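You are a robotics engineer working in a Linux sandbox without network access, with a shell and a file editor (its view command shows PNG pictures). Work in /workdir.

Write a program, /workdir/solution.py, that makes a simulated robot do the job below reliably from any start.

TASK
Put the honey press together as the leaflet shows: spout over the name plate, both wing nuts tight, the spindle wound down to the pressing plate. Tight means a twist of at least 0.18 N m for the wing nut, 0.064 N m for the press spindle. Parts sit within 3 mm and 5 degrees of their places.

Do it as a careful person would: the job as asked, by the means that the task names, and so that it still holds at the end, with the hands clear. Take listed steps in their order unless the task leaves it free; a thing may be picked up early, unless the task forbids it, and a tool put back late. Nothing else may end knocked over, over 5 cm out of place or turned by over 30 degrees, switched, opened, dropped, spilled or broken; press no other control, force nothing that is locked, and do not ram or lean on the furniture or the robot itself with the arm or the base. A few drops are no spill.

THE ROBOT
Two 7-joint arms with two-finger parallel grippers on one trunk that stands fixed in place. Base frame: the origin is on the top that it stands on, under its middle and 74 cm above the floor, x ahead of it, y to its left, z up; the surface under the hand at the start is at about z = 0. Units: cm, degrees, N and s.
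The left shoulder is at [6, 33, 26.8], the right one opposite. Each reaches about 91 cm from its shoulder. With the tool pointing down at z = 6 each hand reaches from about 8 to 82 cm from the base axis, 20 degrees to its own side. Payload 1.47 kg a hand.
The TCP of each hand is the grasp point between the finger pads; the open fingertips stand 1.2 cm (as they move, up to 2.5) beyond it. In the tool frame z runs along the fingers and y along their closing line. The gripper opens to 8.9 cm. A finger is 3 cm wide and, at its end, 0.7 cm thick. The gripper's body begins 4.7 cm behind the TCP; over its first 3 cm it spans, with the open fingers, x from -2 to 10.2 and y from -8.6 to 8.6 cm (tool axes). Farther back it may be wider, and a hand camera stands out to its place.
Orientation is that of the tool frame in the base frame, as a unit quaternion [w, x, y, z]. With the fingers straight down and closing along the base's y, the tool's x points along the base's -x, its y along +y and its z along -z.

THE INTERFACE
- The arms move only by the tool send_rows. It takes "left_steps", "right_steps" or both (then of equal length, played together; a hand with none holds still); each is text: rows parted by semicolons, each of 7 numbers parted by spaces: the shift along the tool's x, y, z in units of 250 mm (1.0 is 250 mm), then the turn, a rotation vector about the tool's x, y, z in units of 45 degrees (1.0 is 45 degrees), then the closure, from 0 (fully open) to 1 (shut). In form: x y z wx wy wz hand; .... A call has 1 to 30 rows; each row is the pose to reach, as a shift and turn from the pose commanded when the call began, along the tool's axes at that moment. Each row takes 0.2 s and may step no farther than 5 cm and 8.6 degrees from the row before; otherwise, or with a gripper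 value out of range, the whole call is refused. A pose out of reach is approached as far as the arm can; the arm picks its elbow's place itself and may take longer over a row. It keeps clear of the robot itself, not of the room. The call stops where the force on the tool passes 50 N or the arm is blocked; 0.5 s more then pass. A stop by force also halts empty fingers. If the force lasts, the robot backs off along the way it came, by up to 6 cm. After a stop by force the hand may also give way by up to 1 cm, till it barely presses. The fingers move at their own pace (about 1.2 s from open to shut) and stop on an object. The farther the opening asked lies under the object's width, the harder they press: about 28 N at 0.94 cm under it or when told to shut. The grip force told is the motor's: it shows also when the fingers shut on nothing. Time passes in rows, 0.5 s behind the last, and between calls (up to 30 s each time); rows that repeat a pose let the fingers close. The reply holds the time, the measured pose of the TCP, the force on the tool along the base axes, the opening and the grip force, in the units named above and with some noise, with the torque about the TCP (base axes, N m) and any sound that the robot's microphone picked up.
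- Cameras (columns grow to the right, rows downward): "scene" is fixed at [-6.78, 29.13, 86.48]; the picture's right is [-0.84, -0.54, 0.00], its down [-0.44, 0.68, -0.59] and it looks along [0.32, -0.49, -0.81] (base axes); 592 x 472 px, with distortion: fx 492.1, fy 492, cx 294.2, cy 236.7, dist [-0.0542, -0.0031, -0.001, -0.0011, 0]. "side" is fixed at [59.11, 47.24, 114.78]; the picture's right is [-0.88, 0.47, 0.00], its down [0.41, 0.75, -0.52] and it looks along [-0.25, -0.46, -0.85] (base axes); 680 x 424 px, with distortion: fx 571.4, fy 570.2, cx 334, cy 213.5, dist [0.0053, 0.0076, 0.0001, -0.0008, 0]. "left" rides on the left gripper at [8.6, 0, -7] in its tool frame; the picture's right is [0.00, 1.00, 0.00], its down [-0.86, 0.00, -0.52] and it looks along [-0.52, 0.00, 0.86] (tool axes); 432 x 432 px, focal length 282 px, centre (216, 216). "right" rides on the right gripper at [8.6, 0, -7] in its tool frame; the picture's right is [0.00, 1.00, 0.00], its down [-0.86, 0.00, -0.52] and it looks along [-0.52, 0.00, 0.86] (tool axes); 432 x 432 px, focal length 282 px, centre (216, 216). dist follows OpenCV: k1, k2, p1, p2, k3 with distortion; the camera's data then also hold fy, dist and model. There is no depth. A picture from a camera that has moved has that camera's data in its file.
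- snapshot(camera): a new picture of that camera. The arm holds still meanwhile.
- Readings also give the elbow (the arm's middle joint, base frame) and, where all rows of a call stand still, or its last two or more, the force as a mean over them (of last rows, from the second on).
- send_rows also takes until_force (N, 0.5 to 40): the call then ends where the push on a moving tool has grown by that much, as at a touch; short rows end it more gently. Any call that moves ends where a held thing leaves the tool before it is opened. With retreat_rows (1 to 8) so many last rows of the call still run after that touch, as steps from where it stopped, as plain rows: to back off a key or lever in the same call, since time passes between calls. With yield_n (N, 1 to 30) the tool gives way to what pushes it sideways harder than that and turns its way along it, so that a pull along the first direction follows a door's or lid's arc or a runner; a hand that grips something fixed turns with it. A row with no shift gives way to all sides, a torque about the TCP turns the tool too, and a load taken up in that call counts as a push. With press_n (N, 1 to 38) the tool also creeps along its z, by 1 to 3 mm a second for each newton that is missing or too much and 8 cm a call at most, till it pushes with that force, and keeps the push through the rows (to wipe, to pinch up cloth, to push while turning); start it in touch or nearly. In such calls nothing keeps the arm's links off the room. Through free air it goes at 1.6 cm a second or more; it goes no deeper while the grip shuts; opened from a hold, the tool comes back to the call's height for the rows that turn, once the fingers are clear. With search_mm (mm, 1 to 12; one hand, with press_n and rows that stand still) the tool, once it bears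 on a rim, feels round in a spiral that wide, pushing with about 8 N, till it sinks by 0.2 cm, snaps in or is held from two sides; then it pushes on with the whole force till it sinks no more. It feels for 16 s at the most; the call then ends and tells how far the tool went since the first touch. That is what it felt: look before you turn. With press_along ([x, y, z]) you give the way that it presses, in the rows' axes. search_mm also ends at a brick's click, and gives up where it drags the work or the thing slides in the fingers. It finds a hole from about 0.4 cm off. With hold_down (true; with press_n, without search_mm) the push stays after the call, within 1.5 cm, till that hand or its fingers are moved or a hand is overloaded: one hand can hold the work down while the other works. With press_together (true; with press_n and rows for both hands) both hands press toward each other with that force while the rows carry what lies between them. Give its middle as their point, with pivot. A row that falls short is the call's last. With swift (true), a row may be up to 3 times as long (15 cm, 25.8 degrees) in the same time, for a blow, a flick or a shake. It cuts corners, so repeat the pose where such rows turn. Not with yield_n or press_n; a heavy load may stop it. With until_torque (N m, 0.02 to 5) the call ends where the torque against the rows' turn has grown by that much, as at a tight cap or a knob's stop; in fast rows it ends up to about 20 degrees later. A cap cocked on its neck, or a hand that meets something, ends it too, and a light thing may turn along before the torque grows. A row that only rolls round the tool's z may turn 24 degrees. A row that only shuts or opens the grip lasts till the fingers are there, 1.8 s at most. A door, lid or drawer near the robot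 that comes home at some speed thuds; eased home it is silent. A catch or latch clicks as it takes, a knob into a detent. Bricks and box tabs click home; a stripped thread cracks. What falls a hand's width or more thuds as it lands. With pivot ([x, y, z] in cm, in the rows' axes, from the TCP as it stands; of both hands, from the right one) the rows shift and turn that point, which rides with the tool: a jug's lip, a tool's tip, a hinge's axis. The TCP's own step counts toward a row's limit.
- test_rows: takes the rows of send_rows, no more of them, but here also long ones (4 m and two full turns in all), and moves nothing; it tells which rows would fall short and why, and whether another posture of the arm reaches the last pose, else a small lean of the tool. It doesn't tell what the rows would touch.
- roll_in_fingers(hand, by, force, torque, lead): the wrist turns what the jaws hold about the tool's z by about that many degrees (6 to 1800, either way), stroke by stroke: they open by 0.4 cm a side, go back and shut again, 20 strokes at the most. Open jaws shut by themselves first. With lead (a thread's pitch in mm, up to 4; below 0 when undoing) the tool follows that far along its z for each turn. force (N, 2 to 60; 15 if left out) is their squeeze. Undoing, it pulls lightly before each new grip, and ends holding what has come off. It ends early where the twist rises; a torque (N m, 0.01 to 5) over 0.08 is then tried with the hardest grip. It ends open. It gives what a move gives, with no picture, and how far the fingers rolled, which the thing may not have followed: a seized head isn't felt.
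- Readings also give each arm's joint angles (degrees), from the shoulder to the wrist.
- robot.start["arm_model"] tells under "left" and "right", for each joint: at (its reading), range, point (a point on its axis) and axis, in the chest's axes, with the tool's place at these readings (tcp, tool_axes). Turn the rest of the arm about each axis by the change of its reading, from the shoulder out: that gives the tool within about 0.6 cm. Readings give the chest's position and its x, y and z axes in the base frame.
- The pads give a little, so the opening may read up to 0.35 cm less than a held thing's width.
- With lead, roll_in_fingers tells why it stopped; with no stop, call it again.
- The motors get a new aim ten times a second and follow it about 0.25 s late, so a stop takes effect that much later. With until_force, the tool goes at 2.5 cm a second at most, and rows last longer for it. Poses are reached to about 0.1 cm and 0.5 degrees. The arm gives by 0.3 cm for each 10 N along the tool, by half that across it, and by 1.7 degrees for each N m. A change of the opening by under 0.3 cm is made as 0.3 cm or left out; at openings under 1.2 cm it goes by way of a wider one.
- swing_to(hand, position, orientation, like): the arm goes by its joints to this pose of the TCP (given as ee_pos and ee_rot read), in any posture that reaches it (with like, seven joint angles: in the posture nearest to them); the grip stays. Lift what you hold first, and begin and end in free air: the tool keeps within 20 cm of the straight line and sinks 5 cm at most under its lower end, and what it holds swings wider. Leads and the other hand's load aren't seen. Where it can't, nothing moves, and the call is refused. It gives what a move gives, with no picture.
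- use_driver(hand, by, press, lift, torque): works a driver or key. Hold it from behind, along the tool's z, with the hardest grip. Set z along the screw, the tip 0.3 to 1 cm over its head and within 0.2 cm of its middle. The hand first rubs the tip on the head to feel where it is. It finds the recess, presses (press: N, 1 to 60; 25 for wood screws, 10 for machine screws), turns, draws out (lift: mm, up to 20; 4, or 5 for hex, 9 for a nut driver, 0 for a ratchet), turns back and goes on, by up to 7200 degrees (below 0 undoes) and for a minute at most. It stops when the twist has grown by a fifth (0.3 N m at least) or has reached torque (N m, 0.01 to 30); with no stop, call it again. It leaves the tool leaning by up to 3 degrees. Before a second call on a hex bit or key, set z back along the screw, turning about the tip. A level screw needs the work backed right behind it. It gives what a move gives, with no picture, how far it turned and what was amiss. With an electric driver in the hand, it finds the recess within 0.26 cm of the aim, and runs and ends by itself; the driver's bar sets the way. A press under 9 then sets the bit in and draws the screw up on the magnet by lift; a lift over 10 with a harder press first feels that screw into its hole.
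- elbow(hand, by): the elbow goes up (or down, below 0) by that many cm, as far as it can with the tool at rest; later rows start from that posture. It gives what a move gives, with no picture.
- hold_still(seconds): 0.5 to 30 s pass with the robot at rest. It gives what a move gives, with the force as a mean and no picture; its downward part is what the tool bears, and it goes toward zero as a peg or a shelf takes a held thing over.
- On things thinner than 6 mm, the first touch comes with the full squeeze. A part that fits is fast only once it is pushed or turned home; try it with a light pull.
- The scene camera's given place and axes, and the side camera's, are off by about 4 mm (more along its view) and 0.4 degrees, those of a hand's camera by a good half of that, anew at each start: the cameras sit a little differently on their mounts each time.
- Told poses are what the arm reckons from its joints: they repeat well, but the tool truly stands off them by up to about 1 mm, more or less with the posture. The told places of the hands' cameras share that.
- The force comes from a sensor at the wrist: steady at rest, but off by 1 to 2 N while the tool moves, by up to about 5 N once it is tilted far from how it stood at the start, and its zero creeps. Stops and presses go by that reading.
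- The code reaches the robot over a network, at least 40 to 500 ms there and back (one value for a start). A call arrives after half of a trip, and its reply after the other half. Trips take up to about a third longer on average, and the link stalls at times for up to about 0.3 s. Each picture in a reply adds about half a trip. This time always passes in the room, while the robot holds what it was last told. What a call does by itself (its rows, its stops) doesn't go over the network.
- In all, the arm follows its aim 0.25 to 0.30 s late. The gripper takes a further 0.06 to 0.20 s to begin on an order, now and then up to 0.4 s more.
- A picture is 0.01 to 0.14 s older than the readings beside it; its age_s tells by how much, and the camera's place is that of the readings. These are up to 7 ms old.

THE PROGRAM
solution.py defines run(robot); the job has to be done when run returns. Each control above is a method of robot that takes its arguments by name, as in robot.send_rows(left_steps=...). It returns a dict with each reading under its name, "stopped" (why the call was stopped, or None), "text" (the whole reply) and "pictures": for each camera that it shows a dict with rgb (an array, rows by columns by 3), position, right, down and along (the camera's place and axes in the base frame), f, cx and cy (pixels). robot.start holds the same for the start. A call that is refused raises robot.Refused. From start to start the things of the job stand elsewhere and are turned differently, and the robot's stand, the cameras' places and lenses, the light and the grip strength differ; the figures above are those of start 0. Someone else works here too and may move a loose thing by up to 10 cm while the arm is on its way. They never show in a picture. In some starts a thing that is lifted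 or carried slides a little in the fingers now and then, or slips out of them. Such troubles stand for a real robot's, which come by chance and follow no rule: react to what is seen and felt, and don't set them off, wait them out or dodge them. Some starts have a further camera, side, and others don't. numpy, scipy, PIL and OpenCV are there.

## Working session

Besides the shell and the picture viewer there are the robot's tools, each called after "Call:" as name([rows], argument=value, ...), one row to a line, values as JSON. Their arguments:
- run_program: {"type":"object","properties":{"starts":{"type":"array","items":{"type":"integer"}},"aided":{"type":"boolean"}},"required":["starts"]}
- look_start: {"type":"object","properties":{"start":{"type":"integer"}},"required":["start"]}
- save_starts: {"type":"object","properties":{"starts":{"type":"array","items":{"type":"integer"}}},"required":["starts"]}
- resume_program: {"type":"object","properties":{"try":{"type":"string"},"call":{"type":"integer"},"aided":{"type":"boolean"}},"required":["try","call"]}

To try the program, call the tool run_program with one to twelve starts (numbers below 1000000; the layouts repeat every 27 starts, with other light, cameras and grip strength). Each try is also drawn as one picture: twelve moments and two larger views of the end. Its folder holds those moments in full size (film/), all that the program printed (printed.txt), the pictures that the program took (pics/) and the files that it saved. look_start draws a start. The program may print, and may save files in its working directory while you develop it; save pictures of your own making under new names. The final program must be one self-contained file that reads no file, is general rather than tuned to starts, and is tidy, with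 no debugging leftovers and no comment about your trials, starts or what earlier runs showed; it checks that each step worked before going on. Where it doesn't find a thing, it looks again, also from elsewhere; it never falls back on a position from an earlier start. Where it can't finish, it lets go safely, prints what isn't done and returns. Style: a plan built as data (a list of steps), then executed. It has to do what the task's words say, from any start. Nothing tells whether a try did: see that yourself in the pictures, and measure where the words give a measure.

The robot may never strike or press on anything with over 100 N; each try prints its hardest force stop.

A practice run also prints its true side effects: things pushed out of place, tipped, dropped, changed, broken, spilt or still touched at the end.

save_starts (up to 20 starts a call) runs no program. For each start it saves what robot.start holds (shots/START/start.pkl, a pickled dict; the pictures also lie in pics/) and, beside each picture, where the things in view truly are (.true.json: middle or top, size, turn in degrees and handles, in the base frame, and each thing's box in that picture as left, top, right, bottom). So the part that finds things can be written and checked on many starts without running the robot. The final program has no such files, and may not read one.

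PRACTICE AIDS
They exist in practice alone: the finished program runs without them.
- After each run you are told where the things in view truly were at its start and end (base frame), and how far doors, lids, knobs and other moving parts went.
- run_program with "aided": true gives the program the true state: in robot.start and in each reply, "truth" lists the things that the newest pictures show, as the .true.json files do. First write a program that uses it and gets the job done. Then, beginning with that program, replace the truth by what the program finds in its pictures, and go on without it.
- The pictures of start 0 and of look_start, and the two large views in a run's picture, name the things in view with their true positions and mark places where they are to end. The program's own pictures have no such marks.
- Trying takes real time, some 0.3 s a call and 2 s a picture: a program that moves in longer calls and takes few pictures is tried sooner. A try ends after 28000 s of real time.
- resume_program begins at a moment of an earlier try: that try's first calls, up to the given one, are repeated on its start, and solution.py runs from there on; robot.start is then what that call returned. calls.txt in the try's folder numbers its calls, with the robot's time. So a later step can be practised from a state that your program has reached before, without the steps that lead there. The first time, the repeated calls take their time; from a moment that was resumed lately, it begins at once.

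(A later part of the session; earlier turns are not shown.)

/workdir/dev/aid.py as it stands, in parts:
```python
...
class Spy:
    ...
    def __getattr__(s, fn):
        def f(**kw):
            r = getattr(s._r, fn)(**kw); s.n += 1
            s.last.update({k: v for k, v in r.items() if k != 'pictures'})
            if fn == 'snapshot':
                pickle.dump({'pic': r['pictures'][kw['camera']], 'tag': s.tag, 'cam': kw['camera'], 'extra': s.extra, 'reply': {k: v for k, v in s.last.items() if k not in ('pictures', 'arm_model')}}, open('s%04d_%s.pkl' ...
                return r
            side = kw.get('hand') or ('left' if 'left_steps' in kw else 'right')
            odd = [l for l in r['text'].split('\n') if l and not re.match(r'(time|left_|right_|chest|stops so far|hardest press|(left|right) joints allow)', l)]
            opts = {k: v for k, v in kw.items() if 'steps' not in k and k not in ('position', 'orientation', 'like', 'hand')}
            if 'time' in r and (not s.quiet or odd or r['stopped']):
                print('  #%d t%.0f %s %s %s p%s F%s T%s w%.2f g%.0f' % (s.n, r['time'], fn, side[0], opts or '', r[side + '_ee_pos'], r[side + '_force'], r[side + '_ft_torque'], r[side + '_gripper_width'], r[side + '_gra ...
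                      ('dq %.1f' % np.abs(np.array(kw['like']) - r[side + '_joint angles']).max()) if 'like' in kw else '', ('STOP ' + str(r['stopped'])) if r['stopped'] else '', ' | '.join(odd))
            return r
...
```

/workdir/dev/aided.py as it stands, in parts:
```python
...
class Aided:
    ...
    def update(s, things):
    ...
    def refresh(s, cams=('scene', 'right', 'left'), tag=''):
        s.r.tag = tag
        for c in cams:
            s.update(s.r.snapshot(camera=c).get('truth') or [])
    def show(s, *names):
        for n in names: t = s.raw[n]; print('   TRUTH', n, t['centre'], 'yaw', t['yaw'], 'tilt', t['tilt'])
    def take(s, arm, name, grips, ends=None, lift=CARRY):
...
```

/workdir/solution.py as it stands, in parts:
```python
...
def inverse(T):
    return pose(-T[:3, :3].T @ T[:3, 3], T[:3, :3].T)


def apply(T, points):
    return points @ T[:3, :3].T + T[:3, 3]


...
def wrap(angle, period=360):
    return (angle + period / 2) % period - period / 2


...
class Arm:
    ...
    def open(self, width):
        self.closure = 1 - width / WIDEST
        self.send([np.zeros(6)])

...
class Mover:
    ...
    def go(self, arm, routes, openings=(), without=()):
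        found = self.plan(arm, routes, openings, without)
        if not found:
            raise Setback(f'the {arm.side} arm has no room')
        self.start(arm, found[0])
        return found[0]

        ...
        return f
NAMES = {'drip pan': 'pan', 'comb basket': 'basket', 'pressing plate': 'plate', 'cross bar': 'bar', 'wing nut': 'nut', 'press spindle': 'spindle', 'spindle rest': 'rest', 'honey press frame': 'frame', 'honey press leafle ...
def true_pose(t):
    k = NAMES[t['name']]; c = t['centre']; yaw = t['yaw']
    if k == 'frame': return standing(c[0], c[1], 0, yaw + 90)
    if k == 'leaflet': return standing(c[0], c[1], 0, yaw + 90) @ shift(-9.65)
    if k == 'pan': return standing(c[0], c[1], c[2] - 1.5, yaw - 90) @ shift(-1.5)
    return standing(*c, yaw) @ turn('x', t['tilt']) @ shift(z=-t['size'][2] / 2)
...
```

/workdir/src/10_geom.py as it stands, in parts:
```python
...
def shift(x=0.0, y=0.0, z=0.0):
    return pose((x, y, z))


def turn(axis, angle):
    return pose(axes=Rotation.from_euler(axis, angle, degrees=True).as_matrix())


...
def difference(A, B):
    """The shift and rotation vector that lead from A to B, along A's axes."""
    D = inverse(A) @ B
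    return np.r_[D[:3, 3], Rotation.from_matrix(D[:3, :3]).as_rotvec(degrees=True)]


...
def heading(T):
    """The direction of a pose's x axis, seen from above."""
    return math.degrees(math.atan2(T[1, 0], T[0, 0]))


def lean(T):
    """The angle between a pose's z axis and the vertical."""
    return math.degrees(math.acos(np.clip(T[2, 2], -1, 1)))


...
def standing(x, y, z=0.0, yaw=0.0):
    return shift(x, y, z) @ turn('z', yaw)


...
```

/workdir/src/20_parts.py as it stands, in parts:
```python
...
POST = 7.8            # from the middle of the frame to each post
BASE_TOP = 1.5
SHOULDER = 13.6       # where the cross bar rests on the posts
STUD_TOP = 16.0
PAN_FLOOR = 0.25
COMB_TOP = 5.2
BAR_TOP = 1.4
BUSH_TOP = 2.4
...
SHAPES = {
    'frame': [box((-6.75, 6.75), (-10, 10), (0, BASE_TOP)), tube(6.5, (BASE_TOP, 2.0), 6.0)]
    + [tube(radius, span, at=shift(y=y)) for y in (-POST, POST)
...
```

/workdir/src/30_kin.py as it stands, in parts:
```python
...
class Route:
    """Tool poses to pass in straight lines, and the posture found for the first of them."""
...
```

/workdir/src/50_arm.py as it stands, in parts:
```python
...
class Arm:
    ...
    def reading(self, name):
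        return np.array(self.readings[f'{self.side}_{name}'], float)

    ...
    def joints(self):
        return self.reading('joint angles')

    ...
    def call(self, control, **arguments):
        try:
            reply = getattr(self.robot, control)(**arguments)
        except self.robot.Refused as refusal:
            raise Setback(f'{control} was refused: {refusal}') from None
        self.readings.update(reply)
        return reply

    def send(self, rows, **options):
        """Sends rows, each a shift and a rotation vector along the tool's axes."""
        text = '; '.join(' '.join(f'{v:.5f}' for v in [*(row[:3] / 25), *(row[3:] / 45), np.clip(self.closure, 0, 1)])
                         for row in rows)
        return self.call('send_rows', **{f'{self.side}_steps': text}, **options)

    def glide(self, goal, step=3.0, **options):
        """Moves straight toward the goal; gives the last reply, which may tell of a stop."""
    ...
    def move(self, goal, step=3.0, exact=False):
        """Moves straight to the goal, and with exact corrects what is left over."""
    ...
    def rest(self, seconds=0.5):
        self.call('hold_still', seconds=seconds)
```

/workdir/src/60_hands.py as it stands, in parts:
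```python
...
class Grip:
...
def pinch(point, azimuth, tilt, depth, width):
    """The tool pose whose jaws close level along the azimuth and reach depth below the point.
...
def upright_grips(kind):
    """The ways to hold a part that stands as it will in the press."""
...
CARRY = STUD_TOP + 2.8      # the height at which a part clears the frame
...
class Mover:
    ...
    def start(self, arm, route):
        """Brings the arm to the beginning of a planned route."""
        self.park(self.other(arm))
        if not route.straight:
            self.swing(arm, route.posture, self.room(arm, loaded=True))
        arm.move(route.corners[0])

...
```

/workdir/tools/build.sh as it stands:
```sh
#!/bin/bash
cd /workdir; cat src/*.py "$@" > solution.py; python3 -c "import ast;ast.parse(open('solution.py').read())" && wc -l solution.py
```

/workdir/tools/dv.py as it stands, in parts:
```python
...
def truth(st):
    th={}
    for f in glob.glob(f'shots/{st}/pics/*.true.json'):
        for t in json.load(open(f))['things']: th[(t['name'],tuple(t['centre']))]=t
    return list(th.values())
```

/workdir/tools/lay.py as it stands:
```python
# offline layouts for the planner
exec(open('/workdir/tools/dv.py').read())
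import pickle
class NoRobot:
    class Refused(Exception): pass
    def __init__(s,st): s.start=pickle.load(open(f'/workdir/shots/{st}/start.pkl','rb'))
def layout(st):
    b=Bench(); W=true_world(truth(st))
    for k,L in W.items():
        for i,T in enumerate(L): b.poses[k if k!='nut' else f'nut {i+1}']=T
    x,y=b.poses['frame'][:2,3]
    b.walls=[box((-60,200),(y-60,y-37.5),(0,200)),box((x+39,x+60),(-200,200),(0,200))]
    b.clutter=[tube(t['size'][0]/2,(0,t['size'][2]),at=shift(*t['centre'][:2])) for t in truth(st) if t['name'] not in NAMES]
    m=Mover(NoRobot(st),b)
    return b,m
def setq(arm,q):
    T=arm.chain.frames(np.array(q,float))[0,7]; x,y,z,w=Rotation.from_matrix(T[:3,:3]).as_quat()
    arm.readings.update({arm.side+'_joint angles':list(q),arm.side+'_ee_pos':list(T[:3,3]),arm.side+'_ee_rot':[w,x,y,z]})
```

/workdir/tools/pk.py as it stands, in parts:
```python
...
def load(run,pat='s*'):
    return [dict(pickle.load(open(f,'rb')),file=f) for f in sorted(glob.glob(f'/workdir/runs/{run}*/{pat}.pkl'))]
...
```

View /workdir/runs/007_start1/film.png

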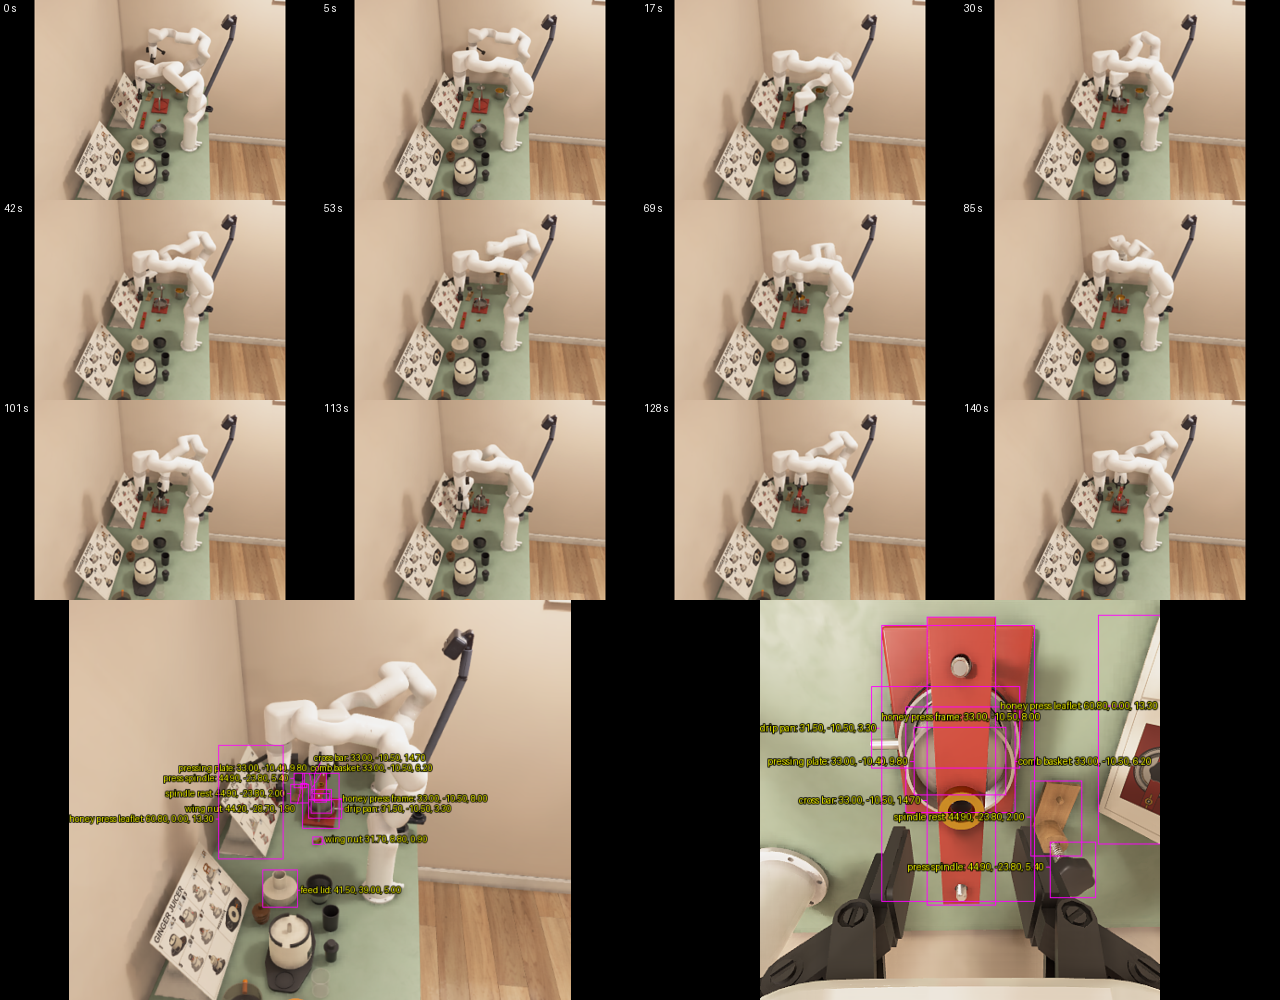

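```bash
cd /workdir
python3 - <<'E'
s=open('/workdir/src/20_parts.py').read()
s=s.replace("BASE_TOP = 1.5","BASE_TOP = 1.8").replace("SHOULDER = 13.6","SHOULDER = 13.5").replace("PAN_FLOOR = 0.25","PAN_FLOOR = 0.4").replace("(BASE_TOP, 2.0), 6.0","(BASE_TOP, 2.2), 6.0")
open('/workdir/src/20_parts.py','w').write(s)
exec(open('/workdir/tools/dv.py').read())
for st in range(27):
    th=truth(st); R=[t for t in th if t['name']=='spindle rest'][0]
    out=[]
    for t in th:
        if t['name'] in('wing nut','press spindle'):
            p=apply(inverse(true_pose(R)),np.array(t['centre']))
            if abs(p[0])<12 and abs(p[1])<6: out.append((t['name'][:5],p.round(1).tolist(),wrap(t['yaw']-R['yaw']),t['tilt']))
    print(st,R['centre'],R['yaw'],out)
E
tail -5 runs/007_start1/calls.txt | cut -c1-200
```

```text
0 [46.2, -13.5, 2.0] -90.0 []
1 [44.9, -23.8, 2.0] -98.0 [('wing ', [4.9, -0.0, 1.9], -90.0, 0), ('press', [0.0, 0.0, 5.4], -180.0, 0)]
2 [46.2, -13.5, 2.0] -90.0 [('press', [-8.0, -0.1, 2.0], -55.0, 81)]
3 [44.8, -12.8, 2.0] -91.0 [('press', [0.0, 0.0, 5.4], -180.0, 0)]
4 [44.8, -14.6, 2.0] -89.0 [('press', [-4.8, 5.2, 1.6], 93.0, 75)]
5 [46.9, -9.1, 2.0] -77.0 [('wing ', [-4.9, 0.0, 1.9], -90.0, 0), ('wing ', [3.0, -1.7, 1.7], 60.0, 90)]
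6 [46.2, -13.5, 2.0] -90.0 []
7 [47.4, -14.3, 2.0] -92.0 [('wing ', [5.0, -0.0, 1.9], -90.0, 0), ('press', [-4.4, -2.9, 2.0], -121.0, 69)]
8 [45.0, -12.9, 2.0] -94.0 [('press', [7.4, 0.5, 2.1], -3.0, 68)]
9 [46.2, -18.5, 2.0] -90.0 [('press', [-2.7, 1.8, 2.0], 103.0, 69)]
10 [41.1, -23.1, 2.0] -94.0 [('press', [0.0, 0.0, 5.4], -180.0, 0)]
11 [45.5, -11.3, 2.0] -88.0 [('press', [0.0, 0.0, 5.4], -180.0, 0)]
12 [41.2, -18.5, 2.0] -90.0 []
13 [42.1, -28.1, 2.0] -91.0 [('wing ', [11.7, -0.4, 0.9], -102.0, 90), ('press', [0.0, 0.0, 5.4], -180.0, 0)]
14 [42.3, -26.6, 2.0] -87.0 [('wing ', [-8.0, -0.3, 0.9], 10.0, 90), ('wing ', [11.5, -2.3, 0.9], 41.0, 90), ('press', [0.0, 0.0, 5.4], -180.0, 0)]
15 [48.1, -18.9, 2.0] -91.0 [('wing ', [10.7, -1.4, 0.9], 39.0, 90), ('press', [0.0, 0.0, 5.4], -180.0, 0)]
16 [46.2, -13.5, 2.0] -90.0 [('wing ', [-9.0, 0.1, 0.9], -7.0, 90), ('press', [2.9, -2.1, 2.0], -77.0, 69)]
17 [44.5, -24.4, 2.0] -84.0 [('wing ', [6.6, -1.1, 1.7], 88.0, 90), ('press', [0.0, 0.0, 5.4], -180.0, 0)]
18 [46.2, -13.5, 2.0] -90.0 []
19 [44.6, -28.8, 2.0] -97.0 [('wing ', [-5.0, -0.0, 1.9], -90.0, 0), ('press', [0.0, 0.0, 5.4], -180.0, 0)]
20 [47.5, -9.9, 2.0] -91.0 [('wing ', [-6.1, -1.9, 1.7], 50.0, 90)]
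21 [43.9, -14.6, 2.0] -87.0 [('wing ', [-10.5, 4.0, 0.9], 164.0, 90), ('press', [0.0, 0.0, 5.4], -180.0, 0)]
22 [44.3, -27.5, 2.0] -96.0 [('press', [-0.0, 0.0, 5.4], -180.0, 0)]
23 [41.0, -15.6, 2.0] -94.0 [('press', [-0.0, 0.0, 5.4], -180.0, 0)]
24 [46.2, -13.5, 2.0] -90.0 [('press', [5.9, -0.6, 1.9], -88.0, 80)]
25 [47.1, -37.0, 2.0] -79.0 [('press', [-7.8, -0.7, 2.1], -135.0, 68)]
26 [46.0, -23.9, 2.0] -105.0 [('press', [0.0, 0.0, 5.4], -180.0, 0)]
88 136.1 s send_rows
89 137.2 s hold_still
90 138.4 s send_rows
91 139.8 s send_rows
92 139.8 s snapshot
```

```bash
cd /workdir && python3 - <<'E'
import pickle
st=pickle.load(open('/workdir/shots/0/start.pkl','rb'))
open('/workdir/dev/model.py','w').write("\nMODEL = %r\n"%st['arm_model']+'''
def patch(robot):
    print('START KEYS', [k for k in robot.start if not k.startswith(('left','right'))])
    robot.start.setdefault('arm_model', MODEL); robot.start.setdefault('chest position', [0, 0, 26.8])
    if 'right_ee_pos' not in robot.start: robot.start.update({k: v for k, v in robot.hold_still(seconds=0.5).items() if k != 'pictures'})
''')
E
cat > dev/ex5.py <<'E'

def roll(arm, angle, step=20, **o):
    n = math.ceil(abs(angle) / step)
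    return arm.send([np.r_[0, 0, 0, 0, 0, angle * k / n] for k in range(1, n + 1)], **o)
def run(robot):
    patch(robot)
    s = Aided(robot); R, L, P = s.R, s.L, s.b.poses
    s.refresh(('scene', 'right', 'side') if 0 else ('scene', 'right'))
    print({k: (T[:3, 3], round(heading(T)), round(lean(T))) for k, T in P.items()})
    for k in range(3): R.send([np.zeros(6)])
    for k in range(3): R.rest()
    for d in (.1, .1, .1, -.1, -.1, -.1): R.send([np.r_[d, 0, 0, 0, 0, 0]])
    P['nut 2'] = standing(44.2, -28.7, 0.8, 172); P['nut 1'] = standing(31.7, 8.8, .9, 45) @ turn('x', 90) @ shift(z=-1.1)
    F = P['frame']
    grips = [Grip(pinch((0, 0, 1.9), a, 0, 1.0, 4.0), 4.0, 5.2) for a in (0, 180)]
    g = s.take(R, 'nut 2', grips)
    at = inverse(R.load)
    ends = [F @ standing(0, -POST, STUD_TOP, a) for a in range(0, 360, 30)]
    route = s.m.go(R, [Route([shift(z=3) @ E @ at, shift(z=-1.1) @ E @ at, shift(z=-1.1) @ E @ at @ turn('z', 90), shift(z=-1.1) @ E @ at @ turn('z', 180)], 0, E) for E in ends], (4.0, 5.2))
    E = route.grip
    R.move(shift(z=0.6) @ E @ at, step=1)
    s.refresh(['right'], 'over_nut'); s.show('nut 2')
    R.glide(shift(z=-1.2) @ E @ at, step=0.08, until_force=3); R.rest()
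    s.refresh(['right'], 'on_nut'); s.show('nut 2')
    print('nut z', (R.tool @ R.load)[:3, 3])
    for k in range(14):
        T0 = R.tool
        r = roll(R, 180, press_n=3, until_torque=0.12)
        if k < 2 or r['stopped']: print(r['text'])
        print('stroke', k, difference(T0, R.tool), 'j7', R.joints[6])
        s.refresh(['right'], 'turned'); s.show('nut 2')
        if r['stopped']: break
        R.open(5.2); roll(R, -180); R.open(0)
    R.rest()
    print('CALLS', s.r.n)
E
tools/build.sh dev/aid.py dev/aided.py dev/model.py dev/ex5.py
```

```text
1005 solution.py
```

Call:
resume_program(try="007_start1", call=91, aided=true)

```text
start 1: the program ran to its end; ended at 269 s after 90 calls; force stops 0; side effects: hp nut1 is still touched; picture: runs/008_start1/film.png
truly, at the start (base frame, cm): drip pan middle [29.4, 21.9, 1.5], turned -161.0 degrees; comb basket middle [17.5, -26.3, 4.0], turned 115.0 degrees; pressing plate middle [36.5, -39.2, 2.4], turned -166.0 degrees; cross bar middle [44.4, 10.2, 1.2], turned -88.0 degrees; wing nut middle [31.7, 8.8, 0.9], turned 45.0 degrees; wing nut middle [44.2, -28.7, 1.9], turned 172.0 degrees; press spindle middle [44.9, -23.8, 5.4], turned 82.0 degrees; honey press leaflet middle [60.8, 0.0, 13.3], turned -90.0 degrees; honey press frame middle [33.0, -10.5, 8.0], turned -90.0 degrees; spindle rest middle [44.9, -23.8, 2.0], turned -98.0 degrees; feed lid middle [41.5, 39.0, 5.0], turned 90.0 degrees; cone strainer middle [27.0, 39.5, 4.0], turned -90.0 degrees
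truly, at the end (base frame, cm): drip pan middle [31.5, -10.5, 3.3], turned -89.0 degrees; comb basket middle [33.0, -10.5, 6.2], turned 0.0 degrees; pressing plate middle [33.0, -10.4, 9.8], turned -40.0 degrees; cross bar middle [33.0, -10.4, 14.7], turned -91.0 degrees; wing nut middle [31.7, 8.8, 0.9], turned 45.0 degrees; wing nut middle [33.0, -18.3, 16.2], turned -29.0 degrees; press spindle middle [44.8, -23.8, 5.4], turned 82.0 degrees; honey press frame middle [33.0, -10.5, 8.0], turned -90.0 degrees; spindle rest middle [44.8, -23.8, 2.0], turned -98.0 degrees; honey press leaflet middle [60.8, 0.0, 13.3], turned -90.0 degrees; feed lid middle [41.5, 39.0, 5.0], turned 90.0 degrees
p[33.07, -18.31, 17.5] F[2.0, 2.3, 0.9] T[0.01, -0.03, 0.08] w3.95 g24   
stroke 9 [   0.09   -0.      0.01    0.13    0.22 -179.78] j7 154.6
   TRUTH nut 2 [33.0, -18.3, 16.3] yaw -61.0 tilt 0
  #80 t253 send_rows r  p[33.03, -18.4, 17.37] F[0.0, -0.5, 0.1] T[0.08, 0.0, 0.02] w5.25 g0   
  #81 t255 send_rows r  p[33.03, -18.35, 17.37] F[0.6, -0.9, 0.2] T[0.15, 0.07, 0.0] w5.25 g0   
  #82 t257 send_rows r  p[33.04, -18.35, 17.5] F[2.0, 1.4, 2.2] T[0.11, 0.04, 0.03] w3.95 g24   
  #83 t260 send_rows r {'press_n': 3, 'until_torque': 0.12} p[33.0, -18.37, 17.49] F[-0.3, -0.4, 3.8] T[-0.04, -0.05, 0.09] w3.95 g24   
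stroke 10 [  -0.04   -0.      0.01    0.05   -0.17 -179.78] j7 154.7
   TRUTH nut 2 [33.0, -18.3, 16.2] yaw 119.0 tilt 0
  #85 t261 send_rows r  p[32.97, -18.37, 17.42] F[0.2, -0.6, 0.1] T[0.1, 0.03, 0.01] w5.25 g0   
  #86 t263 send_rows r  p[33.01, -18.37, 17.39] F[0.2, -0.7, 0.1] T[0.12, 0.02, 0.0] w5.25 g0   
  #87 t265 send_rows r  p[33.0, -18.35, 17.52] F[-0.7, -1.0, 2.6] T[0.1, 0.05, 0.0] w3.95 g24   
  #88 t268 send_rows r {'press_n': 3, 'until_torque': 0.12} p[33.0, -18.35, 17.5] F[-0.2, -0.1, 1.2] T[0.05, -0.09, 0.04] w3.95 g23  STOP stopped in row 9 (right hand): the torque grew by the amount asked; the commanded pose is now the measured one stopped in row 9 (right hand): the torque grew by the amount asked; the commanded pose is now the measured one
time: 267.9
left_ee_pos: [39.03, 38.81, 47.79]
left_ee_rot: [0.001, 0.996, 0.087, 0.001]
left_force: [-0.4, 0.2, 0.0]
left_ft_torque: [-0.02, -0.06, -0.01]
left_gripper_width: 8.89
left_grasp_force: 0.0
left_joint angles: [-9.1, -20.2, -0.7, 95.2, -0.1, 104.9, 0.2]
left_elbow: [0.91, 32.18, 56.09]
right_ee_pos: [33.0, -18.35, 17.5]
right_ee_rot: [0.0, -0.505, 0.863, 0.001]
right_force: [-0.2, -0.1, 1.2]
right_ft_torque: [0.05, -0.09, 0.04]
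right_gripper_width: 3.95
right_grasp_force: 23.1
right_joint angles: [-9.4, -35.4, 35.7, 152.1, 23.1, 60.0, 128.3]
right_elbow: [-6.8, -27.79, 53.21]
right joints allow a turn about the tool's z of: [70.0, -360.0]
chest position: [-0.01, -0.02, 26.81]
chest axes: [[1.0, 0.0, 0.0], [0.0, 1.0, 0.0], [0.0, 0.0, 1.0]]
stopped in row 9 (right hand): the torque grew by the amount asked; the commanded pose is now the measured one
stroke 11 [ -0.     0.     0.02  -0.19   0.25 149.35] j7 128.3
   TRUTH nut 2 [33.0, -18.3, 16.2] yaw -29.0 tilt 0
  #90 t269 hold_still r {'seconds': 0.5} p[33.0, -18.35, 17.5] F[0.3, -0.2, 0.2] T[0.1, 0.0, 0.0] w3.95 g23   
CALLS 90
```

```bash
cd /workdir && cut -c1-200 runs/008_start1/printed.txt | grep -v '^left_\|^right_\|^chest' | head -100
```

```text
START KEYS ['stopped', 'text', 'time', 'chest position', 'chest axes', 'truth', 'pictures', 'arm_model']
{'pan': (array([ 33.  , -10.47,   1.8 ]), -179, 0), 'basket': (array([ 33. , -10.5,   2.2]), 0, 0), 'plate': (array([ 33. , -10.4,   7.4]), -40, 0), 'bar': (array([ 33. , -10.5,  13.5]), -90, 0), 'nut
  #3 t141 send_rows r  p[33.05, -10.53, 21.34] F[0.2, -0.4, -0.1] T[0.07, 0.01, -0.01] w4.97 g0   
  #4 t142 send_rows r  p[33.05, -10.53, 21.34] F[0.2, -0.5, -0.3] T[0.07, 0.0, -0.01] w4.97 g0   
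  #5 t142 send_rows r  p[33.05, -10.53, 21.34] F[0.1, -0.7, -0.2] T[0.12, 0.0, -0.01] w4.97 g0   
  #6 t144 hold_still r {'seconds': 0.5} p[33.05, -10.53, 21.34] F[0.0, -0.3, -0.3] T[0.06, -0.01, -0.01] w4.97 g0   
  #7 t144 hold_still r {'seconds': 0.5} p[33.05, -10.53, 21.34] F[0.0, -0.6, -0.1] T[0.09, -0.01, -0.01] w4.97 g0   
  #8 t146 hold_still r {'seconds': 0.5} p[33.05, -10.53, 21.34] F[0.1, -0.5, -0.1] T[0.08, -0.01, -0.01] w4.97 g0   
  #9 t146 send_rows r  p[33.02, -10.4, 21.35] F[-0.1, -0.4, -0.2] T[0.07, -0.04, -0.01] w4.97 g0   
  #10 t147 send_rows r  p[33.01, -10.31, 21.34] F[0.0, -0.6, -0.3] T[0.1, 0.0, 0.0] w4.97 g0   
  #11 t148 send_rows r  p[33.0, -10.22, 21.33] F[-0.2, -0.4, -0.4] T[0.08, -0.03, -0.01] w4.97 g0   
  #12 t149 send_rows r  p[33.01, -10.31, 21.33] F[-0.1, -0.4, -0.1] T[0.07, -0.03, 0.0] w4.97 g0   
  #13 t150 send_rows r  p[33.03, -10.42, 21.34] F[0.1, -0.4, -0.3] T[0.07, 0.0, 0.0] w4.97 g0   
  #14 t150 send_rows r  p[33.04, -10.52, 21.32] F[0.0, -0.6, -0.1] T[0.1, -0.01, 0.0] w4.97 g0   
  #15 t152 send_rows r  p[33.04, -10.52, 21.32] F[-0.1, -0.5, -0.2] T[0.07, -0.03, 0.0] w5.28 g0   
  #16 t156 swing_to r  p[46.93, -27.95, 16.81] F[-0.1, -0.5, -0.2] T[0.07, -0.02, 0.01] w5.28 g0 dq 1.0  
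  #17 t157 swing_to r  p[44.2, -28.68, 11.04] F[-0.1, -0.3, -0.6] T[0.05, -0.02, 0.0] w5.28 g0 dq 5.4  
  #18 t158 send_rows r  p[44.26, -28.73, 11.08] F[-0.2, -0.4, -0.2] T[0.06, -0.04, 0.01] w5.28 g0   
take nut 2 2 cost 3.98 False [-16.61  -5.82  23.15 144.22   3.47  41.19 101.82] plan+go 5.1s
   TRUTH nut 2 [44.2, -28.7, 1.9] yaw 172.0 tilt 0
  #20 t160 send_rows r  p[44.15, -28.69, 4.13] F[0.0, -0.5, -0.1] T[0.09, -0.01, 0.01] w5.28 g0   
  #21 t161 send_rows r  p[44.13, -28.69, 4.16] F[0.3, -0.2, 0.6] T[0.05, -0.01, 0.0] w3.95 g24   
  #22 t162 hold_still r {'seconds': 0.5} p[44.12, -28.69, 4.16] F[0.4, -0.3, 0.7] T[0.06, 0.0, 0.0] w3.95 g24   
  gripped 3.95 expected 4.0
  #23 t165 send_rows r  p[44.26, -28.64, 22.07] F[0.0, -0.4, -0.3] T[0.07, -0.01, 0.01] w3.95 g24   
  #24 t166 hold_still r {'seconds': 0.5} p[44.28, -28.63, 22.05] F[0.0, -0.5, -0.4] T[0.07, -0.01, 0.0] w3.95 g24   
   TRUTH nut 2 [44.2, -28.7, 19.8] yaw 172.0 tilt 1
  load shift [0.14 0.07 0.01 0.42 0.2  0.09]
  #26 t170 swing_to r  p[33.05, -18.4, 22.31] F[0.2, -0.4, -0.5] T[0.07, 0.03, 0.01] w3.95 g24 dq 1.0  
  #27 t171 send_rows r  p[33.07, -18.28, 22.43] F[0.1, -0.6, -0.5] T[0.11, 0.01, 0.0] w3.95 g23   
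  #28 t172 send_rows r  p[33.02, -18.44, 19.91] F[0.1, -0.4, -0.4] T[0.08, 0.02, 0.0] w3.95 g24   
   TRUTH nut 2 [33.1, -18.3, 17.7] yaw -60.0 tilt 0
  #30 t175 send_rows r {'until_force': 3} p[32.94, -18.4, 19.17] F[0.0, -0.4, -0.1] T[0.06, 0.05, 0.02] w3.95 g24  STOP stopped in row 11 (right hand): the force on the tool changed by as much as was 
  #31 t176 hold_still r {'seconds': 0.5} p[32.95, -18.4, 19.17] F[-3.0, -0.8, 1.3] T[0.06, 0.04, 0.01] w3.95 g24   
   TRUTH nut 2 [33.0, -18.3, 16.9] yaw -60.0 tilt 0
nut z [ 32.89 -18.33  15.81]
  #33 t179 send_rows r {'press_n': 3, 'until_torque': 0.12} p[33.06, -18.31, 19.04] F[2.1, 2.3, 0.9] T[0.13, -0.01, 0.03] w3.95 g24   
time: 179.0
right joints allow a turn about the tool's z of: [40.0, -360.0]
stroke 0 [  0.14  -0.02   0.13   1.09   0.1  179.63] j7 143.9
   TRUTH nut 2 [33.0, -18.3, 16.8] yaw 120.0 tilt 0
  #35 t180 send_rows r  p[32.99, -18.44, 18.94] F[0.3, -0.5, -0.1] T[0.09, 0.05, 0.0] w5.14 g0   
  #36 t183 send_rows r  p[32.99, -18.39, 18.89] F[0.1, -0.3, -0.3] T[0.06, 0.02, 0.0] w5.14 g0   
  #37 t184 send_rows r  p[32.97, -18.36, 18.92] F[-0.3, -0.1, 0.3] T[0.09, 0.01, 0.01] w3.95 g24   
  #38 t186 send_rows r {'press_n': 3, 'until_torque': 0.12} p[33.04, -18.35, 18.82] F[-1.5, -0.1, 2.9] T[0.07, 0.0, 0.03] w3.95 g24   
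time: 186.5
right joints allow a turn about the tool's z of: [40.0, -360.0]
stroke 1 [   0.07    0.03    0.1    -0.66    0.38 -179.42] j7 145.7
   TRUTH nut 2 [33.0, -18.3, 16.8] yaw -60.0 tilt 0
  #40 t188 send_rows r  p[33.01, -18.39, 18.67] F[0.2, -0.4, -0.3] T[0.06, 0.02, 0.01] w5.14 g0   
  #41 t190 send_rows r  p[33.04, -18.35, 18.69] F[0.3, -0.4, -0.1] T[0.07, 0.04, 0.0] w5.14 g0   
  #42 t192 send_rows r  p[33.0, -18.37, 18.67] F[-1.0, 1.0, 0.4] T[0.11, 0.03, 0.01] w3.95 g24   
  #43 t195 send_rows r {'press_n': 3, 'until_torque': 0.12} p[33.04, -18.34, 18.57] F[0.4, -0.5, -0.3] T[0.08, 0.0, 0.04] w3.95 g24   
stroke 2 [   0.05   -0.01    0.1    -0.05    0.17 -179.89] j7 147.3
   TRUTH nut 2 [33.0, -18.3, 16.7] yaw 120.0 tilt 0
  #45 t196 send_rows r  p[33.04, -18.34, 18.56] F[0.2, -0.6, -0.1] T[0.1, 0.02, 0.01] w5.25 g0   
  #46 t199 send_rows r  p[33.04, -18.34, 18.52] F[0.3, -0.5, 0.0] T[0.08, 0.04, 0.01] w5.25 g0   
  #47 t201 send_rows r  p[33.05, -18.34, 18.53] F[-0.1, -0.8, 0.4] T[0.11, -0.01, 0.01] w3.95 g23   
  #48 t203 send_rows r {'press_n': 3, 'until_torque': 0.12} p[33.01, -18.36, 18.42] F[-0.9, -0.8, 2.9] T[0.1, 0.03, 0.03] w3.95 g22   
stroke 3 [  -0.04   -0.      0.11   -0.13   -0.22 -179.78] j7 148.7
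   TRUTH nut 2 [33.0, -18.3, 16.7] yaw -60.0 tilt 0
  #50 t205 send_rows r  p[32.98, -18.38, 18.31] F[0.0, -0.4, 0.0] T[0.07, 0.01, 0.01] w5.25 g0   
  #51 t207 send_rows r  p[33.0, -18.38, 18.3] F[0.2, -0.4, 0.1] T[0.08, 0.02, 0.0] w5.25 g0   
  #52 t209 send_rows r  p[33.01, -18.36, 18.32] F[0.2, -0.5, 0.2] T[0.09, 0.02, 0.02] w3.95 g23   
  #53 t212 send_rows r {'press_n': 3, 'until_torque': 0.12} p[33.01, -18.35, 18.22] F[-1.9, -0.2, 3.4] T[0.09, -0.01, 0.03] w3.95 g23   
stroke 4 [   0.01   -0.01    0.1    -0.53    0.6  -179.64] j7 150.4
   TRUTH nut 2 [33.0, -18.3, 16.6] yaw 119.0 tilt 0
  #55 t213 send_rows r  p[33.0, -18.38, 18.18] F[0.2, -0.4, -0.1] T[0.08, 0.03, 0.01] w5.25 g0   
  #56 t215 send_rows r  p[33.01, -18.39, 18.17] F[0.2, -0.7, 0.1] T[0.11, 0.03, 0.01] w5.25 g0   
  #57 t216 send_rows r  p[33.0, -18.36, 18.18] F[-0.7, 0.5, 0.8] T[0.11, 0.02, 0.01] w3.95 g24   
  #58 t219 send_rows r {'press_n': 3, 'until_torque': 0.12} p[33.03, -18.33, 18.08] F[-1.1, -0.9, 3.6] T[0.18, 0.06, -0.01] w3.95 g24   
stroke 5 [   0.04   -0.01    0.1    -0.09    0.35 -179.53] j7 152.1
   TRUTH nut 2 [33.0, -18.3, 16.5] yaw -61.0 tilt 0
  #60 t221 send_rows r  p[33.03, -18.34, 18.07] F[0.1, -0.8, 0.2] T[0.14, 0.01, 0.0] w5.25 g0   
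  #61 t223 send_rows r  p[33.01, -18.36, 17.93] F[0.2, -0.6, 0.3] T[0.1, 0.03, 0.0] w5.25 g0   
  #62 t225 send_rows r  p[33.02, -18.36, 17.95] F[-0.1, -0.5, 0.0] T[0.1, -0.01, 0.02] w3.95 g24   
  #63 t228 send_rows r {'press_n': 3, 'until_torque': 0.12} p[33.03, -18.37, 17.85] F[0.3, -0.3, 0.8] T[0.08, -0.01, 0.04] w3.95 g23   
stroke 6 [   0.      0.01    0.1    -0.31    0.47 -179.89] j7 152.7
   TRUTH nut 2 [33.0, -18.3, 16.5] yaw 119.0 tilt 0
  #65 t229 send_rows r  p[33.03, -18.37, 17.84] F[0.1, -0.7, 0.1] T[0.11, 0.01, 0.01] w5.25 g0   
  #66 t231 send_rows r  p[33.01, -18.38, 17.81] F[0.2, -0.6, 0.2] T[0.09, 0.03, 0.01] w5.25 g0   
  #67 t233 send_rows r  p[33.01, -18.38, 17.82] F[0.1, -0.9, 0.2] T[0.12, 0.0, 0.01] w3.95 g23   
  #68 t236 send_rows r {'press_n': 3, 'until_torque': 0.12} p[33.04, -18.33, 17.73] F[0.4, -1.0, 0.8] T[0.08, 0.0, 0.01] w3.95 g24   
stroke 7 [  0.05  -0.03   0.09   0.22  -0.13 180.  ] j7 153.5
   TRUTH nut 2 [33.0, -18.3, 16.4] yaw -61.0 tilt 0
  #70 t237 send_rows r  p[33.04, -18.33, 17.72] F[0.1, -0.4, 0.1] T[0.07, 0.01, 0.01] w5.25 g0   
  #71 t240 send_rows r  p[32.99, -18.35, 17.67] F[-0.1, -0.6, -0.1] T[0.09, -0.01, 0.01] w5.25 g0   
  #72 t241 send_rows r  p[32.99, -18.34, 17.69] F[0.2, -0.6, 0.1] T[0.12, 0.02, 0.01] w3.95 g23   
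  #73 t244 send_rows r {'press_n': 3, 'until_torque': 0.12} p[33.04, -18.33, 17.56] F[-1.8, -0.7, 3.3] T[0.11, 0.06, 0.03] w3.95 g23   
stroke 8 [   0.05    0.02    0.13   -0.44    0.25 -179.78] j7 154.1
   TRUTH nut 2 [33.0, -18.3, 16.3] yaw 119.0 tilt 0
  #75 t245 send_rows r  p[33.04, -18.34, 17.47] F[0.2, -0.5, 0.0] T[0.08, 0.02, 0.01] w5.25 g0   
  #76 t247 send_rows r  p[32.99, -18.38, 17.47] F[-0.1, -0.6, 0.1] T[0.1, -0.01, 0.02] w5.25 g0   
  #77 t249 send_rows r  p[32.99, -18.36, 17.51] F[0.0, -0.6, 0.4] T[0.11, 0.02, 0.02] w3.95 g24   
  #78 t252 send_rows r {'press_n': 3, 'until_torque': 0.12} p[33.07, -18.31, 17.5] F[2.0, 2.3, 0.9] T[0.01, -0.03, 0.08] w3.95 g24   
stroke 9 [   0.09   -0.      0.01    0.13    0.22 -179.78] j7 154.6
   TRUTH nut 2 [33.0, -18.3, 16.3] yaw -61.0 tilt 0
  #80 t253 send_rows r  p[33.03, -18.4, 17.37] F[0.0, -0.5, 0.1] T[0.08, 0.0, 0.02] w5.25 g0   
  #81 t255 send_rows r  p[33.03, -18.35, 17.37] F[0.6, -0.9, 0.2] T[0.15, 0.07, 0.0] w5.25 g0   
  #82 t257 send_rows r  p[33.04, -18.35, 17.5] F[2.0, 1.4, 2.2] T[0.11, 0.04, 0.03] w3.95 g24   
```

```bash
cd /workdir && tail -3 runs/008_start1/calls.txt; head -3 runs/008_start1/calls.txt
sed -i 's/^BAR_TOP = 1.4/BAR_TOP = 1.6/' src/20_parts.py
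cat > dev/ex6.py <<'E'

def roll(arm, angle, step=20, **o):
    n = math.ceil(abs(angle) / step)
    return arm.send([np.r_[0, 0, 0, 0, 0, angle * k / n] for k in range(1, n + 1)], **o)
def lying_grips(tilts):
    G = []
    for az in (0, 180):
        for t in tilts:
            # level frame of a lying nut: x along the span, z up
            G.append(Grip(turn('x', -90) @ pinch((0, -1.9, 0), az, t, 0.7, 4.0), 4.0, 5.4, abs(t) / 20))
    return G
def run(robot):
    patch(robot)
    s = Aided(robot); R, L, P = s.R, s.L, s.b.poses
    R.closure = 0; R.closure = 1
    s.refresh(('scene', 'right'))
    P['nut 2'] = standing(33, -18.3, 15.1, -29); P['nut 1'] = standing(31.7, 8.8, .9, 45) @ turn('x', 90) @ shift(z=-1.1)
    F = P['frame']
    R.open(5.2); R.move(shift(z=0.4) @ R.tool); roll(R, -180); R.rest(1); R.open(0); R.rest(1)
    for k in range(8):
        roll(R, 4); R.rest(0.5); print('turned', heading(R.tool), R.reading('ft_torque')[2])
        if abs(R.reading('ft_torque')[2]) > 0.3: break
    s.refresh(['right'], 'tight'); s.show('nut 2')
    R.open(5.2); R.move(shift(z=6) @ R.tool)
    # spindle
    g = s.take(R, 'spindle', upright_grips('spindle'), lift=CARRY + 0.5)
    at = inverse(R.load)
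    ends = [F @ standing(0, 0, 15.9, a) for a in range(0, 360, 30)]
    route = s.m.go(R, [Route([shift(z=3) @ E @ at, shift(z=-3.8) @ E @ at, shift(z=-3.8) @ E @ at @ turn('z', 90), shift(z=-3.8) @ E @ at @ turn('z', 180)], 0, E) for E in ends], (4.0, 6.6))
    E = route.grip
    R.move(shift(z=0.6) @ E @ at, step=1)
    s.refresh(['right'], 'over_spindle'); s.show('spindle')
    R.glide(shift(z=-2.0) @ E @ at, step=0.1, until_force=3); R.rest()
    s.refresh(['right'], 'on_spindle'); s.show('spindle')
    print('tip z', (R.tool @ R.load)[:3, 3])
    for k in range(3):
        T0 = R.tool
        r = roll(R, 180, press_n=3, until_torque=0.05)
        print('stroke', k, difference(T0, R.tool), 'j7', R.joints[6])
        s.refresh(['right'], 'turned'); s.show('spindle')
        if r['stopped']: break
        R.open(6.2); roll(R, -180); R.open(0)
    r = R.call('roll_in_fingers', hand='right', by=1800, force=15, torque=0.1, lead=2)
    print(r['text'])
    s.refresh(['right'], 'turned'); s.show('spindle')
    print('CALLS', s.r.n)
E
tools/build.sh dev/aid.py dev/aided.py dev/model.py dev/ex6.py
```

```text
179 267.9 s send_rows
180 267.9 s snapshot
181 269.0 s hold_still
1 1.4 s send_rows
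2 5.2 s swing_to
3 5.2 s snapshot
1016 solution.py
```

Call:
resume_program(try="008_start1", call=181, aided=true)

```text
start 1: the program ran to its end; ended at 413 s after 60 calls; force stops 0; side effects: none; picture: runs/009_start1/film.png
truly, at the start (base frame, cm): drip pan middle [29.4, 21.9, 1.5], turned -161.0 degrees; comb basket middle [17.5, -26.3, 4.0], turned 115.0 degrees; pressing plate middle [36.5, -39.2, 2.4], turned -166.0 degrees; cross bar middle [44.4, 10.2, 1.2], turned -88.0 degrees; wing nut middle [31.7, 8.8, 0.9], turned 45.0 degrees; wing nut middle [44.2, -28.7, 1.9], turned 172.0 degrees; press spindle middle [44.9, -23.8, 5.4], turned 82.0 degrees; honey press leaflet middle [60.8, 0.0, 13.3], turned -90.0 degrees; honey press frame middle [33.0, -10.5, 8.0], turned -90.0 degrees; spindle rest middle [44.9, -23.8, 2.0], turned -98.0 degrees; feed lid middle [41.5, 39.0, 5.0], turned 90.0 degrees; cone strainer middle [27.0, 39.5, 4.0], turned -90.0 degrees
truly, at the end (base frame, cm): drip pan middle [31.5, -10.5, 3.3], turned -89.0 degrees; comb basket middle [33.0, -10.5, 6.2], turned 0.0 degrees; pressing plate middle [33.0, -10.4, 9.8], turned -40.0 degrees; cross bar middle [32.9, -10.4, 14.7], turned -90.0 degrees; wing nut middle [31.7, 8.8, 0.9], turned 45.0 degrees; wing nut middle [33.0, -18.3, 16.2], turned -61.0 degrees; press spindle middle [32.9, -10.4, 17.2], turned -42.0 degrees; honey press frame middle [33.0, -10.5, 8.0], turned -90.0 degrees; spindle rest middle [44.8, -23.8, 2.0], turned -98.0 degrees; honey press leaflet middle [60.8, 0.0, 13.3], turned -90.0 degrees; feed lid middle [41.5, 39.0, 5.0], turned 90.0 degrees
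pindle [33.0, -10.4, 19.6] yaw -1.0 tilt 0
  #46 t324 send_rows r  p[32.97, -10.48, 24.63] F[0.3, -0.4, -0.3] T[0.06, 0.05, 0.01] w6.23 g0   
  #47 t326 send_rows r  p[32.98, -10.48, 24.64] F[0.5, -0.6, 0.0] T[0.08, 0.06, 0.01] w6.23 g0   
  #48 t328 send_rows r  p[32.98, -10.47, 24.66] F[0.7, -0.4, 0.0] T[0.06, 0.1, 0.0] w5.04 g24   
  #49 t331 send_rows r {'press_n': 3, 'until_torque': 0.05} p[33.02, -10.41, 24.36] F[-0.5, 2.0, 2.5] T[0.24, 0.09, 0.03] w5.04 g24   
stroke 1 [   0.07    0.      0.3    -0.49    0.14 -179.43] j7 127.1
   TRUTH spindle [33.0, -10.4, 19.3] yaw 179.0 tilt 0
  #51 t332 send_rows r  p[33.0, -10.45, 24.3] F[0.2, -0.6, -0.2] T[0.1, 0.03, 0.01] w6.23 g0   
  #52 t335 send_rows r  p[33.0, -10.5, 24.31] F[0.6, -0.4, -0.3] T[0.06, 0.07, 0.01] w6.23 g0   
  #53 t336 send_rows r  p[32.99, -10.46, 24.33] F[0.5, -0.6, 0.1] T[0.1, 0.09, 0.01] w5.04 g24   
  #54 t339 send_rows r {'press_n': 3, 'until_torque': 0.05} p[33.01, -10.43, 24.03] F[0.2, 2.3, -0.2] T[0.08, 0.04, 0.03] w5.04 g24   
stroke 2 [   0.04    0.      0.3    -0.      0.   -179.59] j7 130.1
   TRUTH spindle [33.0, -10.4, 19.0] yaw -1.0 tilt 0
  #56 t340 send_rows r  p[33.02, -10.45, 24.02] F[0.4, -0.5, -0.1] T[0.08, 0.06, 0.02] w6.23 g0   
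  #57 t343 send_rows r  p[32.92, -10.47, 24.04] F[0.6, -0.7, -0.4] T[0.1, 0.08, 0.0] w6.23 g0   
  #58 t345 send_rows r  p[32.94, -10.5, 24.08] F[0.6, -0.6, -0.2] T[0.08, 0.09, 0.01] w5.04 g23   
  #59 t413 roll_in_fingers r {'by': 1800, 'force': 15, 'torque': 0.1, 'lead': 2} p[33.01, -10.41, 22.52] F[0.7, -0.4, -0.2] T[0.06, 0.11, 0.01] w7.46 g0   fingers rolled: 1120.0 | strokes: 7
time: 413.3
left_ee_pos: [39.03, 38.8, 47.79]
left_ee_rot: [0.001, 0.996, 0.086, 0.001]
left_force: [-0.2, 0.3, 0.2]
left_mean force: [-0.25, 0.31, -0.04]
left_ft_torque: [-0.05, -0.04, -0.01]
left_gripper_width: 8.89
left_grasp_force: 0.0
left_joint angles: [-9.1, -20.2, -0.7, 95.2, -0.1, 104.9, 0.2]
left_elbow: [0.91, 32.19, 56.1]
right_ee_pos: [33.01, -10.41, 22.52]
right_ee_rot: [-0.004, -0.164, 0.986, 0.002]
right_force: [0.7, -0.4, -0.2]
right_mean force: [0.69, -0.53, -1.13]
right_ft_torque: [0.06, 0.11, 0.01]
right_gripper_width: 7.46
right_grasp_force: 0.0
right_joint angles: [-19.0, -36.9, 49.9, 137.8, 29.5, 71.1, 174.9]
right_elbow: [-6.81, -24.31, 52.3]
chest position: [-0.01, -0.02, 26.81]
chest axes: [[1.0, 0.0, 0.0], [0.0, 1.0, 0.0], [0.0, 0.0, 1.0]]
fingers rolled: 1120.0
strokes: 7
   TRUTH spindle [32.9, -10.4, 17.2] yaw -42.0 tilt 0
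CALLS 60
```

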